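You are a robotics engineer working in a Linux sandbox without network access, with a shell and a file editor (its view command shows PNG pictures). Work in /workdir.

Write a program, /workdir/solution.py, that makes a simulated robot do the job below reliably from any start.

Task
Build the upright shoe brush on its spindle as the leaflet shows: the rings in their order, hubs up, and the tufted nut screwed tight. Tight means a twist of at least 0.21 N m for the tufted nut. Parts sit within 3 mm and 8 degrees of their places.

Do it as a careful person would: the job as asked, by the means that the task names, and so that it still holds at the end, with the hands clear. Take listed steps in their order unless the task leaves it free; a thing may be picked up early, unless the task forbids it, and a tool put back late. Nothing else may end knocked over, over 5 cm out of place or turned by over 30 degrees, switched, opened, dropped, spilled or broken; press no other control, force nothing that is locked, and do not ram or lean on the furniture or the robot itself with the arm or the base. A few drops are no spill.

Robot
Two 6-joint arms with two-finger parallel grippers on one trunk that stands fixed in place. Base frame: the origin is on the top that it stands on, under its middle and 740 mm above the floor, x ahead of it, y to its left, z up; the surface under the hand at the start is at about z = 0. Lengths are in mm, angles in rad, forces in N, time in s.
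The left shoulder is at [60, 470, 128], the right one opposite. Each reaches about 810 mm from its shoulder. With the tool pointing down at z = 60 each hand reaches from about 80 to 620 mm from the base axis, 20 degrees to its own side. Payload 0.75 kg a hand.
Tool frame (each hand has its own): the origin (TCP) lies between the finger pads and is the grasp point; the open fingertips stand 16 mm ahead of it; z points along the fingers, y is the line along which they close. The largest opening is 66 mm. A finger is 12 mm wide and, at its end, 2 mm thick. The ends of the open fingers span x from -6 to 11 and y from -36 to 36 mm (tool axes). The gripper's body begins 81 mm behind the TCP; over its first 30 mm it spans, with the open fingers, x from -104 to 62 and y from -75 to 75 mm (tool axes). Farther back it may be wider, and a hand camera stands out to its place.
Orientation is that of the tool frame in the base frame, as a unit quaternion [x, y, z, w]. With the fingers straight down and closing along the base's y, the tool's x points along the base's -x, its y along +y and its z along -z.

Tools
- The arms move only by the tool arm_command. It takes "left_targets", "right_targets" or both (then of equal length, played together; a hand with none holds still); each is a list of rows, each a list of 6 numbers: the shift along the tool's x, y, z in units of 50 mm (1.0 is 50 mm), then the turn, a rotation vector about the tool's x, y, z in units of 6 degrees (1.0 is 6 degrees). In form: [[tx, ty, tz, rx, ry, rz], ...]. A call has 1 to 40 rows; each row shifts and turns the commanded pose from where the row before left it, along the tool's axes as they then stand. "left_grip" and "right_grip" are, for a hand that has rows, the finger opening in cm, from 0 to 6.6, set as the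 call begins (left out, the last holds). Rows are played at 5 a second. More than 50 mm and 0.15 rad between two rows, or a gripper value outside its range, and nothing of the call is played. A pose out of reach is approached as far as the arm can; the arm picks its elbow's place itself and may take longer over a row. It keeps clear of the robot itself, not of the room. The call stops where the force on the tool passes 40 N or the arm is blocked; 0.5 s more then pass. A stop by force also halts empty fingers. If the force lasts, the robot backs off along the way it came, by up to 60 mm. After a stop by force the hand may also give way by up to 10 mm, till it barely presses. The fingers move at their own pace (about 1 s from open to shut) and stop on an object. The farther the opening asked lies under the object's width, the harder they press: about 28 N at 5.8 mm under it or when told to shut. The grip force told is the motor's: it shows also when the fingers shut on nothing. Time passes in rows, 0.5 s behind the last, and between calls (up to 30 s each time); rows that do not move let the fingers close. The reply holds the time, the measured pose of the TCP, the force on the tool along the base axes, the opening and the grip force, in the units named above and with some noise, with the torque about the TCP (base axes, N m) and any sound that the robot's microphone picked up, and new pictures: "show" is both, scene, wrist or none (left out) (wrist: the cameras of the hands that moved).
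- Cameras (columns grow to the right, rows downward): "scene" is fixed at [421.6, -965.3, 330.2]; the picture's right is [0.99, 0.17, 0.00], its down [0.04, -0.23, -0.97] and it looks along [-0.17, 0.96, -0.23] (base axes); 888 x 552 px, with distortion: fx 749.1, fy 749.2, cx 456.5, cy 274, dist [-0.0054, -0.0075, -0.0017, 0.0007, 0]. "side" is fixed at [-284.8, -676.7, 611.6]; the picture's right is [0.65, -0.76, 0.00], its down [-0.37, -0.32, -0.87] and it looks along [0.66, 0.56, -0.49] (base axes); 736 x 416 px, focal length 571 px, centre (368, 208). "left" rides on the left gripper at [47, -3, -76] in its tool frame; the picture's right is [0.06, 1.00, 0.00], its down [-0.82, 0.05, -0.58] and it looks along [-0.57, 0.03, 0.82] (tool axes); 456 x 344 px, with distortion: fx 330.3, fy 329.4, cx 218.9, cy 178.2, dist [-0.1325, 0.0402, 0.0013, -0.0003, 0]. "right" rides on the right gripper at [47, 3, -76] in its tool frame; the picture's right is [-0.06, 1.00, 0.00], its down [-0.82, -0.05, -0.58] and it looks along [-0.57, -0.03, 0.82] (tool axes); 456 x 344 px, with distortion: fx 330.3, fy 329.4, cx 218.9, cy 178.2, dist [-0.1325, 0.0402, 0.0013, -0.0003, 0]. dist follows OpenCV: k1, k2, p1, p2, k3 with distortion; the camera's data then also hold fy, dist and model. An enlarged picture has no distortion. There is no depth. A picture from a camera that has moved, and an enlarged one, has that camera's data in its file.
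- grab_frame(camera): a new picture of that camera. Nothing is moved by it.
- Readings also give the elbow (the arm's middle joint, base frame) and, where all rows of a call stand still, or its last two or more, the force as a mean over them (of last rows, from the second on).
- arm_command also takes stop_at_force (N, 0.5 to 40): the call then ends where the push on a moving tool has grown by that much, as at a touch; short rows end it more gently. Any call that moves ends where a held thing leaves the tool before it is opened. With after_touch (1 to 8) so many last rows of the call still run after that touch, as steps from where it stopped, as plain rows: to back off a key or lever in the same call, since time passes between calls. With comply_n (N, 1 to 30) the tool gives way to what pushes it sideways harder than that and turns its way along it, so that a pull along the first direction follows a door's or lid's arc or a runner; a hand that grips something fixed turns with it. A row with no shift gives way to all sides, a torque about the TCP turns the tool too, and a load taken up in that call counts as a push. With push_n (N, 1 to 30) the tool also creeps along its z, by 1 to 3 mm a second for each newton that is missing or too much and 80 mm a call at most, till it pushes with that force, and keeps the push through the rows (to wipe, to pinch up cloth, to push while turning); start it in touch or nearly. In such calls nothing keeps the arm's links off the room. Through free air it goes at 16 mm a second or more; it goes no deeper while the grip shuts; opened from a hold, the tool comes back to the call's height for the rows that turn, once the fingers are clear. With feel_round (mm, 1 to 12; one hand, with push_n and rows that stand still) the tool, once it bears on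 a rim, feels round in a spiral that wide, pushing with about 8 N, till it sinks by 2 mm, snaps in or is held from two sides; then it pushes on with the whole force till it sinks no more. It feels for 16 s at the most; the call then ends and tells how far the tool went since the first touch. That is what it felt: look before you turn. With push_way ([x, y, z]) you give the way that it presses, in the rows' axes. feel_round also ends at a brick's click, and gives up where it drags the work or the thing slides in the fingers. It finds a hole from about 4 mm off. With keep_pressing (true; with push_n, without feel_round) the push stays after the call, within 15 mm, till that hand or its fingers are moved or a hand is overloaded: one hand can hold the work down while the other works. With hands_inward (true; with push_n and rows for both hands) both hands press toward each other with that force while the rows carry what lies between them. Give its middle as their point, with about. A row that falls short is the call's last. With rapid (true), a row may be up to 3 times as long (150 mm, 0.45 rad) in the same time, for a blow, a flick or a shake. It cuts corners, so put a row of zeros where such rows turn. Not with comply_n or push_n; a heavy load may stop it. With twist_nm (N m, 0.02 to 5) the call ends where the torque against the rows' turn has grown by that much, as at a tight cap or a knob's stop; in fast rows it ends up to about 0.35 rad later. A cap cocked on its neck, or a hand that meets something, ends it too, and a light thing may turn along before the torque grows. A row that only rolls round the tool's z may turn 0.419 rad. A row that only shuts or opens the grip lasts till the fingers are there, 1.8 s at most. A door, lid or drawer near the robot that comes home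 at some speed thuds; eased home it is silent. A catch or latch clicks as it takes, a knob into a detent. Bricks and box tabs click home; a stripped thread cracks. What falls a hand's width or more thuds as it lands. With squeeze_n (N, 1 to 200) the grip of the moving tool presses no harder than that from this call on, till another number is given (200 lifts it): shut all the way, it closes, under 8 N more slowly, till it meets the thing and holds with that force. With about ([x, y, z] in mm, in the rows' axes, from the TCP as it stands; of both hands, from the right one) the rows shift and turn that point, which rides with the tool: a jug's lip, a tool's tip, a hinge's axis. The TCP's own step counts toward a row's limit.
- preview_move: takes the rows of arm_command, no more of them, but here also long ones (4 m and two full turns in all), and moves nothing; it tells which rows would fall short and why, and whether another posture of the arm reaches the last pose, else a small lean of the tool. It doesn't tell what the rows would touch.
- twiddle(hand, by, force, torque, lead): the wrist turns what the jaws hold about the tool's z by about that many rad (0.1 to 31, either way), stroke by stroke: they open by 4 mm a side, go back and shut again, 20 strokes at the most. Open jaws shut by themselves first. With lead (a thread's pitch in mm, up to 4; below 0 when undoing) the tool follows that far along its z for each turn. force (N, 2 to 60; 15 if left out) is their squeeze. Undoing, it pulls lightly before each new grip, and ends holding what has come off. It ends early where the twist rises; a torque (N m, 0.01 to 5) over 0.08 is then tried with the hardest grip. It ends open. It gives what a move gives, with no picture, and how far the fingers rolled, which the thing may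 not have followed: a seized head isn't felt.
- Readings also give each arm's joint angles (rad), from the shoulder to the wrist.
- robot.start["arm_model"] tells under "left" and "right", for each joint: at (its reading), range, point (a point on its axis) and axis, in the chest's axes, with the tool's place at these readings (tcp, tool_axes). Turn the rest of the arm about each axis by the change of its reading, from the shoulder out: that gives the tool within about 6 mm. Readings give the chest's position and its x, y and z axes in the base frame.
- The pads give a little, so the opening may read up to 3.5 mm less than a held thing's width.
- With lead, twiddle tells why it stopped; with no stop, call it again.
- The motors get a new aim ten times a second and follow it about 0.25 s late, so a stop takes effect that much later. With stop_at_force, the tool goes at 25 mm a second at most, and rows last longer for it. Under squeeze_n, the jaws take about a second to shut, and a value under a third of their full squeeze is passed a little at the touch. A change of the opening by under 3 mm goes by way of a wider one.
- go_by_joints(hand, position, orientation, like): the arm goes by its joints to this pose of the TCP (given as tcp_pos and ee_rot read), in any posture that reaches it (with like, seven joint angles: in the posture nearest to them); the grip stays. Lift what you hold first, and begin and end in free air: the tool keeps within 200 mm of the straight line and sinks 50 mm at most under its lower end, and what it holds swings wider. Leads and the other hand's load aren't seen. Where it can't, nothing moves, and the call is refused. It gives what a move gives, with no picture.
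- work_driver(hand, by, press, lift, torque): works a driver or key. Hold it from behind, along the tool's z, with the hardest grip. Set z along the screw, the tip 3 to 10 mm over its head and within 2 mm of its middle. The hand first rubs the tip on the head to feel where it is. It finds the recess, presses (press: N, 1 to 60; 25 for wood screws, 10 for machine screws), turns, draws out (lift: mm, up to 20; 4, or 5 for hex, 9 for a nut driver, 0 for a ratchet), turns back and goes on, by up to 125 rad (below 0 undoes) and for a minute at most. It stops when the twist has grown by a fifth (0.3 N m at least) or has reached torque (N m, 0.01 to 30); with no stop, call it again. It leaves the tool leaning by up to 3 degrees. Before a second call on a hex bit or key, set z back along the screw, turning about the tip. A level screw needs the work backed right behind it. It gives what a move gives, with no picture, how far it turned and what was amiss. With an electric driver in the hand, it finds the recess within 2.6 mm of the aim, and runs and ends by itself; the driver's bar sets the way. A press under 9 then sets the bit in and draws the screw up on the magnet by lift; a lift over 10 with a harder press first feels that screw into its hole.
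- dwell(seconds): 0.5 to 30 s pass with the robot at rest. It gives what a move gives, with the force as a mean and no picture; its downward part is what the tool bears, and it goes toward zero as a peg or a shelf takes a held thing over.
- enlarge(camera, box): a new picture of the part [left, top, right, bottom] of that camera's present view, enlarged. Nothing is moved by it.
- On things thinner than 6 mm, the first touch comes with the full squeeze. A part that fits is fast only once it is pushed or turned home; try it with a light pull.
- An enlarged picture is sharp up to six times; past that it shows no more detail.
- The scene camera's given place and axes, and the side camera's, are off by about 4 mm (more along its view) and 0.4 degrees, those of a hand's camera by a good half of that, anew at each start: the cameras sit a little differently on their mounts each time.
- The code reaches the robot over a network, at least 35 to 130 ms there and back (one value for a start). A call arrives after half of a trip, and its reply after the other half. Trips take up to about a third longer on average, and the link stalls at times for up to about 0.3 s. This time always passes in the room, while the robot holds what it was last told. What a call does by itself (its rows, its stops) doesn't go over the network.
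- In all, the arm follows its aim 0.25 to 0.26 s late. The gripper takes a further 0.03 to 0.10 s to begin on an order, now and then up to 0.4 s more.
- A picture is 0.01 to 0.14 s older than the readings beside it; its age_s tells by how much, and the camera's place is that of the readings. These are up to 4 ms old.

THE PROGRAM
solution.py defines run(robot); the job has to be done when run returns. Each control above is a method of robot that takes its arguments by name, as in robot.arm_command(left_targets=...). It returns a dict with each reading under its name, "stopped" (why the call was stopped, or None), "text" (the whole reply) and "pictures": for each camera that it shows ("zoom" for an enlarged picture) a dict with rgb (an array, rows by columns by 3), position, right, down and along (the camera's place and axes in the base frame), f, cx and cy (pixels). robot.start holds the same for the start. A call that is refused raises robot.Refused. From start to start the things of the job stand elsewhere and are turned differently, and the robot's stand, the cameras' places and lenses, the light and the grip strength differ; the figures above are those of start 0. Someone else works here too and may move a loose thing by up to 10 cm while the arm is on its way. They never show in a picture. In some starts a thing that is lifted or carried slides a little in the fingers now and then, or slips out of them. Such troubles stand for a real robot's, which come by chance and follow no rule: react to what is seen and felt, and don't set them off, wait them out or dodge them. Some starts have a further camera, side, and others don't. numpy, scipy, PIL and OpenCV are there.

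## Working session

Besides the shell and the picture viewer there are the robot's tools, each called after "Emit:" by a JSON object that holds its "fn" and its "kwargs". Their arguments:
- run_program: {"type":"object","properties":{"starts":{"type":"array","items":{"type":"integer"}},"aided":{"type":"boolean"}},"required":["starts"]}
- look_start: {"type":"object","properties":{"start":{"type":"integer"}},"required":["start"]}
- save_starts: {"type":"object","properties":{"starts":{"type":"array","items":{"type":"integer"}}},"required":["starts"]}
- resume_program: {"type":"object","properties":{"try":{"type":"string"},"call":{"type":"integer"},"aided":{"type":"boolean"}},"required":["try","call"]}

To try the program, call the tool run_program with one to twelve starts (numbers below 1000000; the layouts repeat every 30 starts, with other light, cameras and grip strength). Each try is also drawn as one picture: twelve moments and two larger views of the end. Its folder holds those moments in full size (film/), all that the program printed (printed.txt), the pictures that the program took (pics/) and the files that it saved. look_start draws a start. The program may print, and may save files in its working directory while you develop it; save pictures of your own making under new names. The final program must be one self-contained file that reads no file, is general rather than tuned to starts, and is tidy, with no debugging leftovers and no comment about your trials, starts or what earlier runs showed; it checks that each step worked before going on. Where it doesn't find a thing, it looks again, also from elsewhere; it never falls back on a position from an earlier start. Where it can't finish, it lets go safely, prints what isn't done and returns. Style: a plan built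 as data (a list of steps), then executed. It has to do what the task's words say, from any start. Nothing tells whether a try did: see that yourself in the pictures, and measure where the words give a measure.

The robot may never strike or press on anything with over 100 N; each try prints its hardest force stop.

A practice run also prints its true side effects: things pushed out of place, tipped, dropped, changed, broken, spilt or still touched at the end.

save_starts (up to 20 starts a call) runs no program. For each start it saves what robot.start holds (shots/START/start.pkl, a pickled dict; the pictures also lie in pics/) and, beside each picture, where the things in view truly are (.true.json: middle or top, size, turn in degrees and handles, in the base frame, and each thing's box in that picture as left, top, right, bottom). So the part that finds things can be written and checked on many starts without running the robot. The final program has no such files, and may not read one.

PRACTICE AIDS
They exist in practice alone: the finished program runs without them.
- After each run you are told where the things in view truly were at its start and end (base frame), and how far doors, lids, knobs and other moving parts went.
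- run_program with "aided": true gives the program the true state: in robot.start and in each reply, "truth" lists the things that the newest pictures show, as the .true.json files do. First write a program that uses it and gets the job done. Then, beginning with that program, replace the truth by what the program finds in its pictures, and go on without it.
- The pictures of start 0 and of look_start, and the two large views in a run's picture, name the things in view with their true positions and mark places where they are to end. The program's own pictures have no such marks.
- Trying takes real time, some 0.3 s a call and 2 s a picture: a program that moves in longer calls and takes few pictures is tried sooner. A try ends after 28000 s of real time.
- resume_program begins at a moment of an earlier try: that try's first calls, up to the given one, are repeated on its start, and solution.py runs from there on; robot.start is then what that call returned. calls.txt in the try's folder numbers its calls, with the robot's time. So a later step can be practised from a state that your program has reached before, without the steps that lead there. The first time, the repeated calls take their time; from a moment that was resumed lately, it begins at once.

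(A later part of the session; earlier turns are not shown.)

View /workdir/runs/037_start324/film.png

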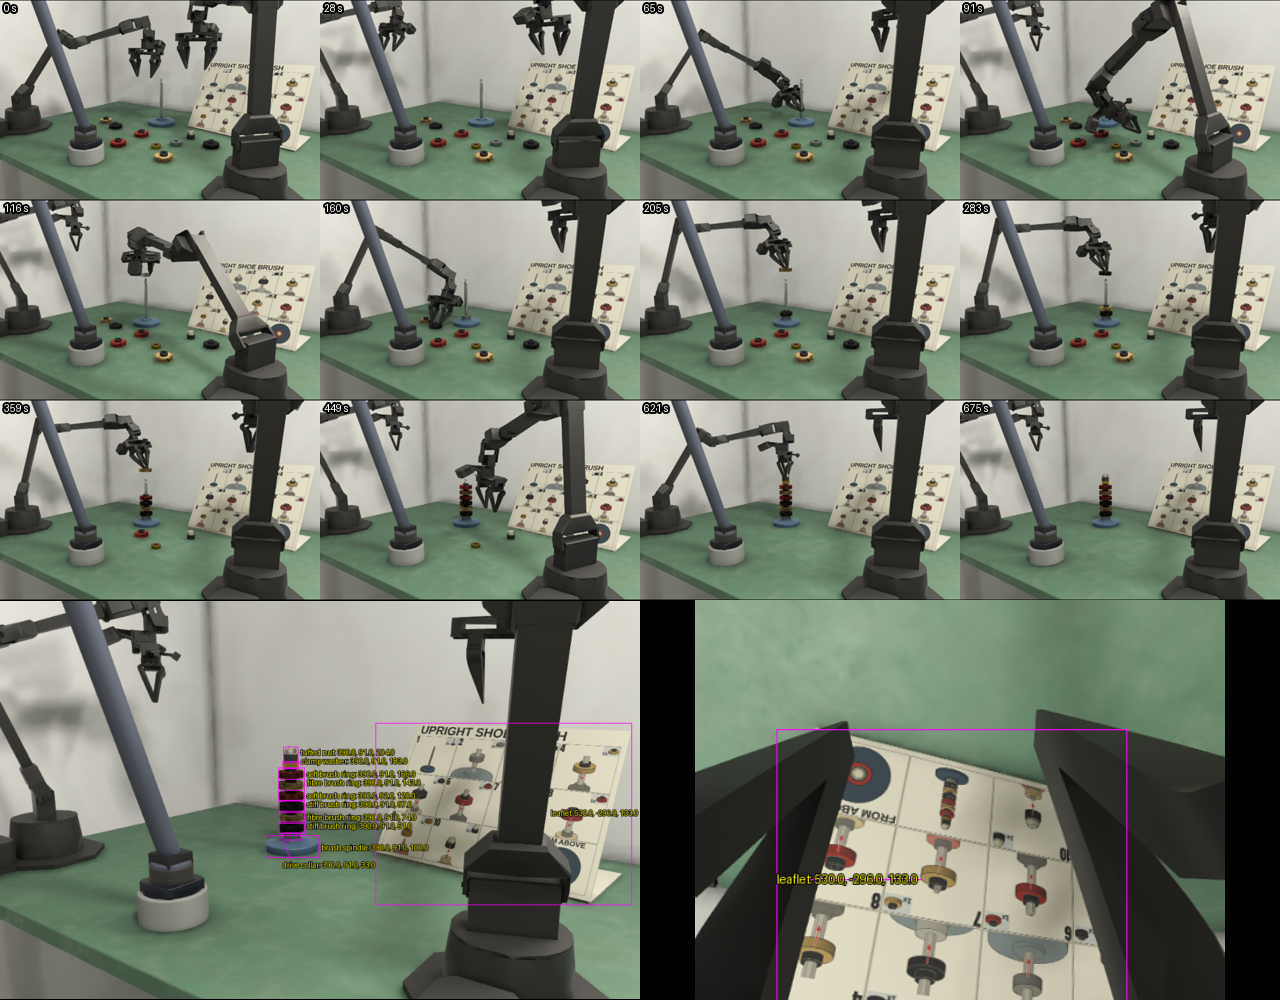

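View /tmp/m036.png

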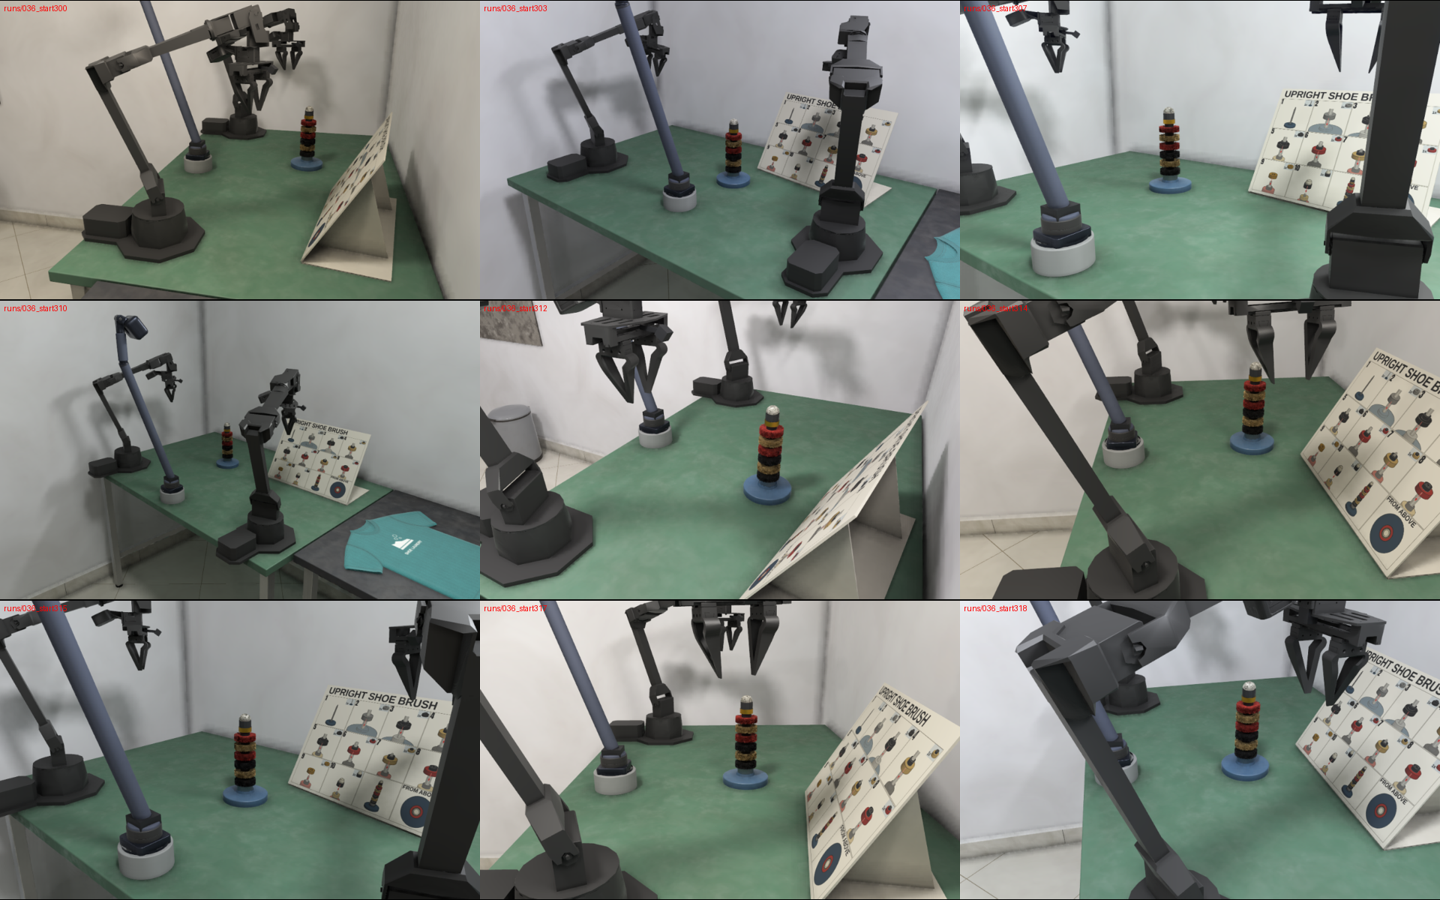

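View /tmp/m037.png

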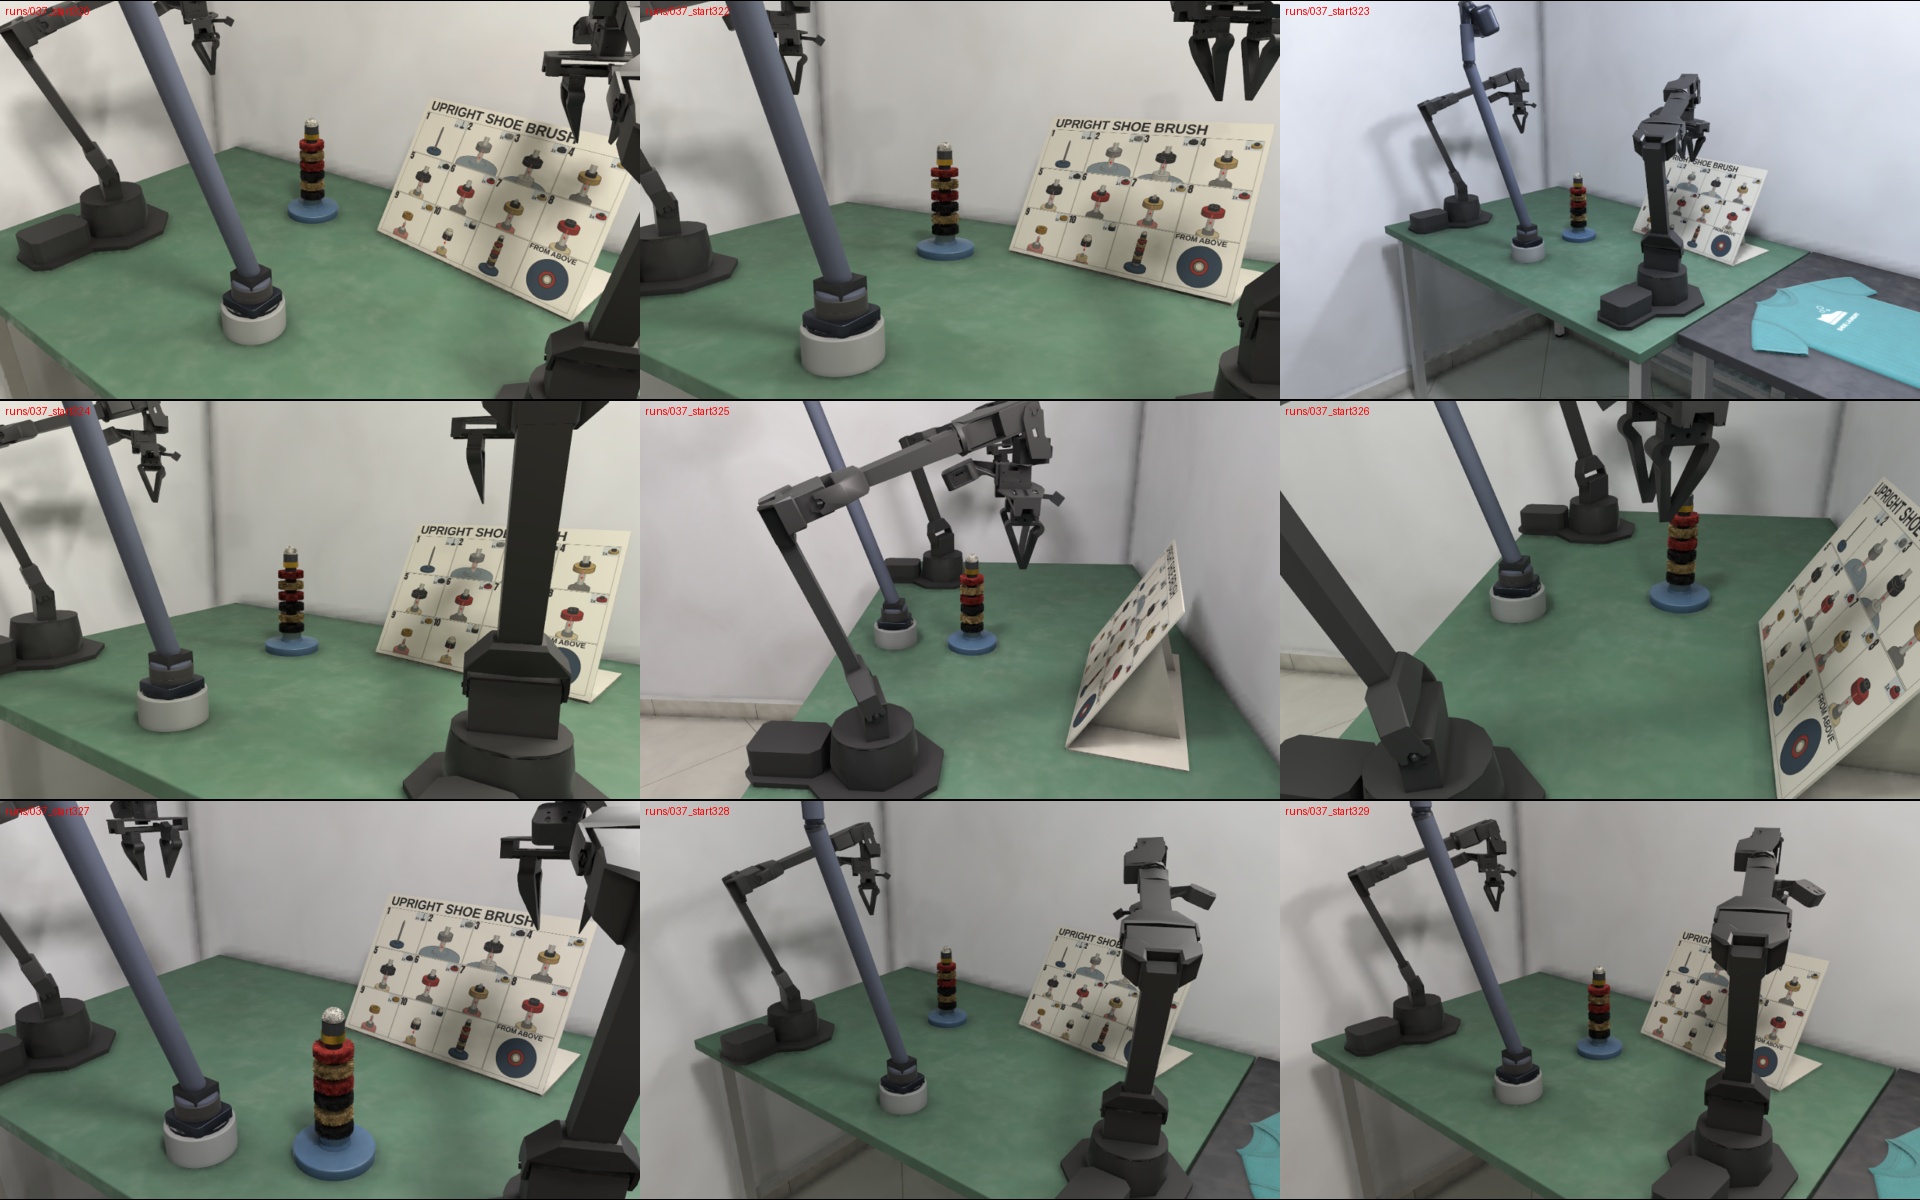

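```bash
cd /workdir && for d in runs/035_* runs/036_* runs/037_*; do cmp -s $d/solution.py solution.py || echo "DIFFERENT $d"; done; ls -d runs/035_* runs/036_* runs/037_* | wc -l
grep -H -v "took a twist" runs/03[567]_*/printed.txt | sed 's#runs/##; s#/printed.txt##'
echo; echo drops: $(cat runs/03[567]_*/printed.txt | grep -c "slipped out") in $(grep -l "slipped out" runs/03[567]_*/printed.txt | wc -l)
echo moved: $(cat runs/03[567]_*/printed.txt | grep -c "not where") in $(grep -l "not where" runs/03[567]_*/printed.txt | wc -l)
grep -h -o "twist of [0-9.]*" runs/03[567]_*/printed.txt | sort | sed -n '1p;$p'
tail -4 runs/037_start326/calls.txt | cut -c1-260
```

```text
30
035_start211:make the spindle ready: the spindle's tip is not to be made out
035_start211:make the spindle ready: the spindle is not where it was seen
035_start218:put on the clamp washer: the clamp washer is not to be made out between the fingers
035_start218:put on the clamp washer: the clamp washer slipped out of the fingers
035_start219:make the spindle ready: the spindle's tip is not to be made out
035_start219:make the spindle ready: the spindle is not where it was seen
035_start219:put on the drive collar: the right arm has no free way
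035_start226:put on the soft ring: the fingers shut to 0.0 mm on the soft ring
035_start231:put on the drive collar: the drive collar slipped out of the fingers
036_start303:put on the fibre ring: the fibre ring has slid in the fingers
036_start303:start the tufted nut: the tufted nut caught on the spindle's tip
036_start303:start the tufted nut: the tufted nut slipped out of the fingers
036_start312:make the spindle ready: the spindle's tip is not to be made out
036_start312:make the spindle ready: the spindle is not where it was seen
036_start312:put on the stiff ring: the stiff ring has slid in the fingers
036_start312:put on the clamp washer: the clamp washer slipped out of the fingers
036_start312:put on the clamp washer: the clamp washer slipped out of the fingers
036_start314:make the spindle ready: the spindle's tip is not to be made out
036_start314:make the spindle ready: the spindle is not where it was seen
036_start315:put on the stiff ring: the fingers shut to 0.0 mm on the stiff ring
036_start317:put on the soft ring: the soft ring has slid in the fingers
037_start320:put on the clamp washer: the clamp washer is not where it was seen
037_start323:put on the drive collar: the drive collar is not where it was seen
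037_start323:put on the drive collar: the drive collar is not to be made out between the fingers
037_start323:put on the drive collar: the drive collar slipped out of the fingers
037_start323:put on the stiff ring: the stiff ring is not where it was seen
037_start324:put on the clamp washer: the clamp washer slipped out of the fingers
037_start325:put on the drive collar: the drive collar is not where it was seen
037_start326:put on the clamp washer: the clamp washer slipped out of the fingers
037_start327:put on the stiff ring: the stiff ring is not where it was seen

drops: 8 in 7
moved: 9 in 8
twist of 0.32
twist of 0.39
482 645.0 s arm_command
483 645.3 s enlarge
484 647.6 s arm_command
485 649.6 s arm_command
```

View /workdir/runs/037_start326/film.png

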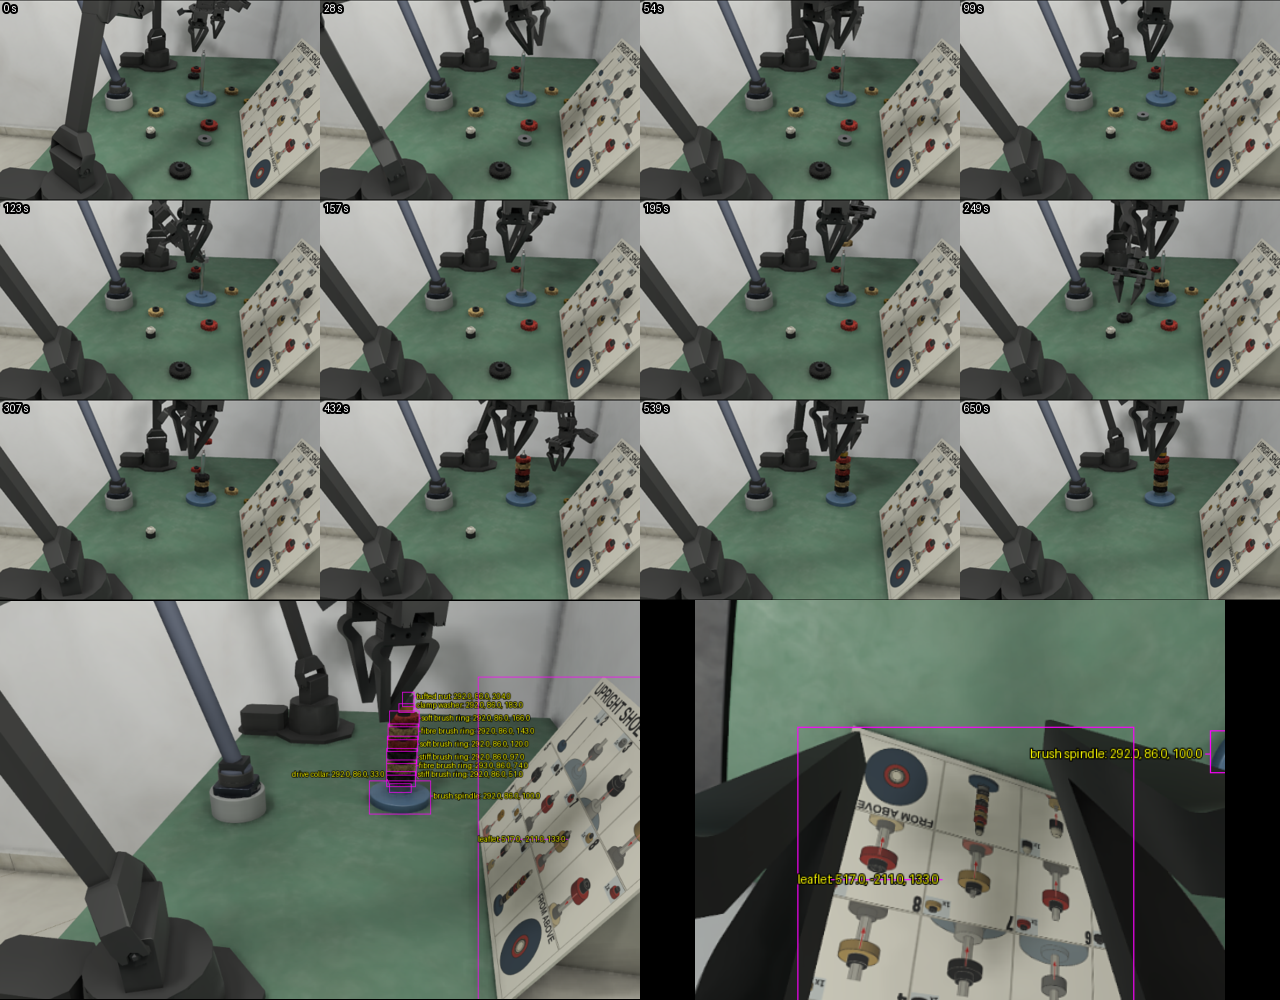

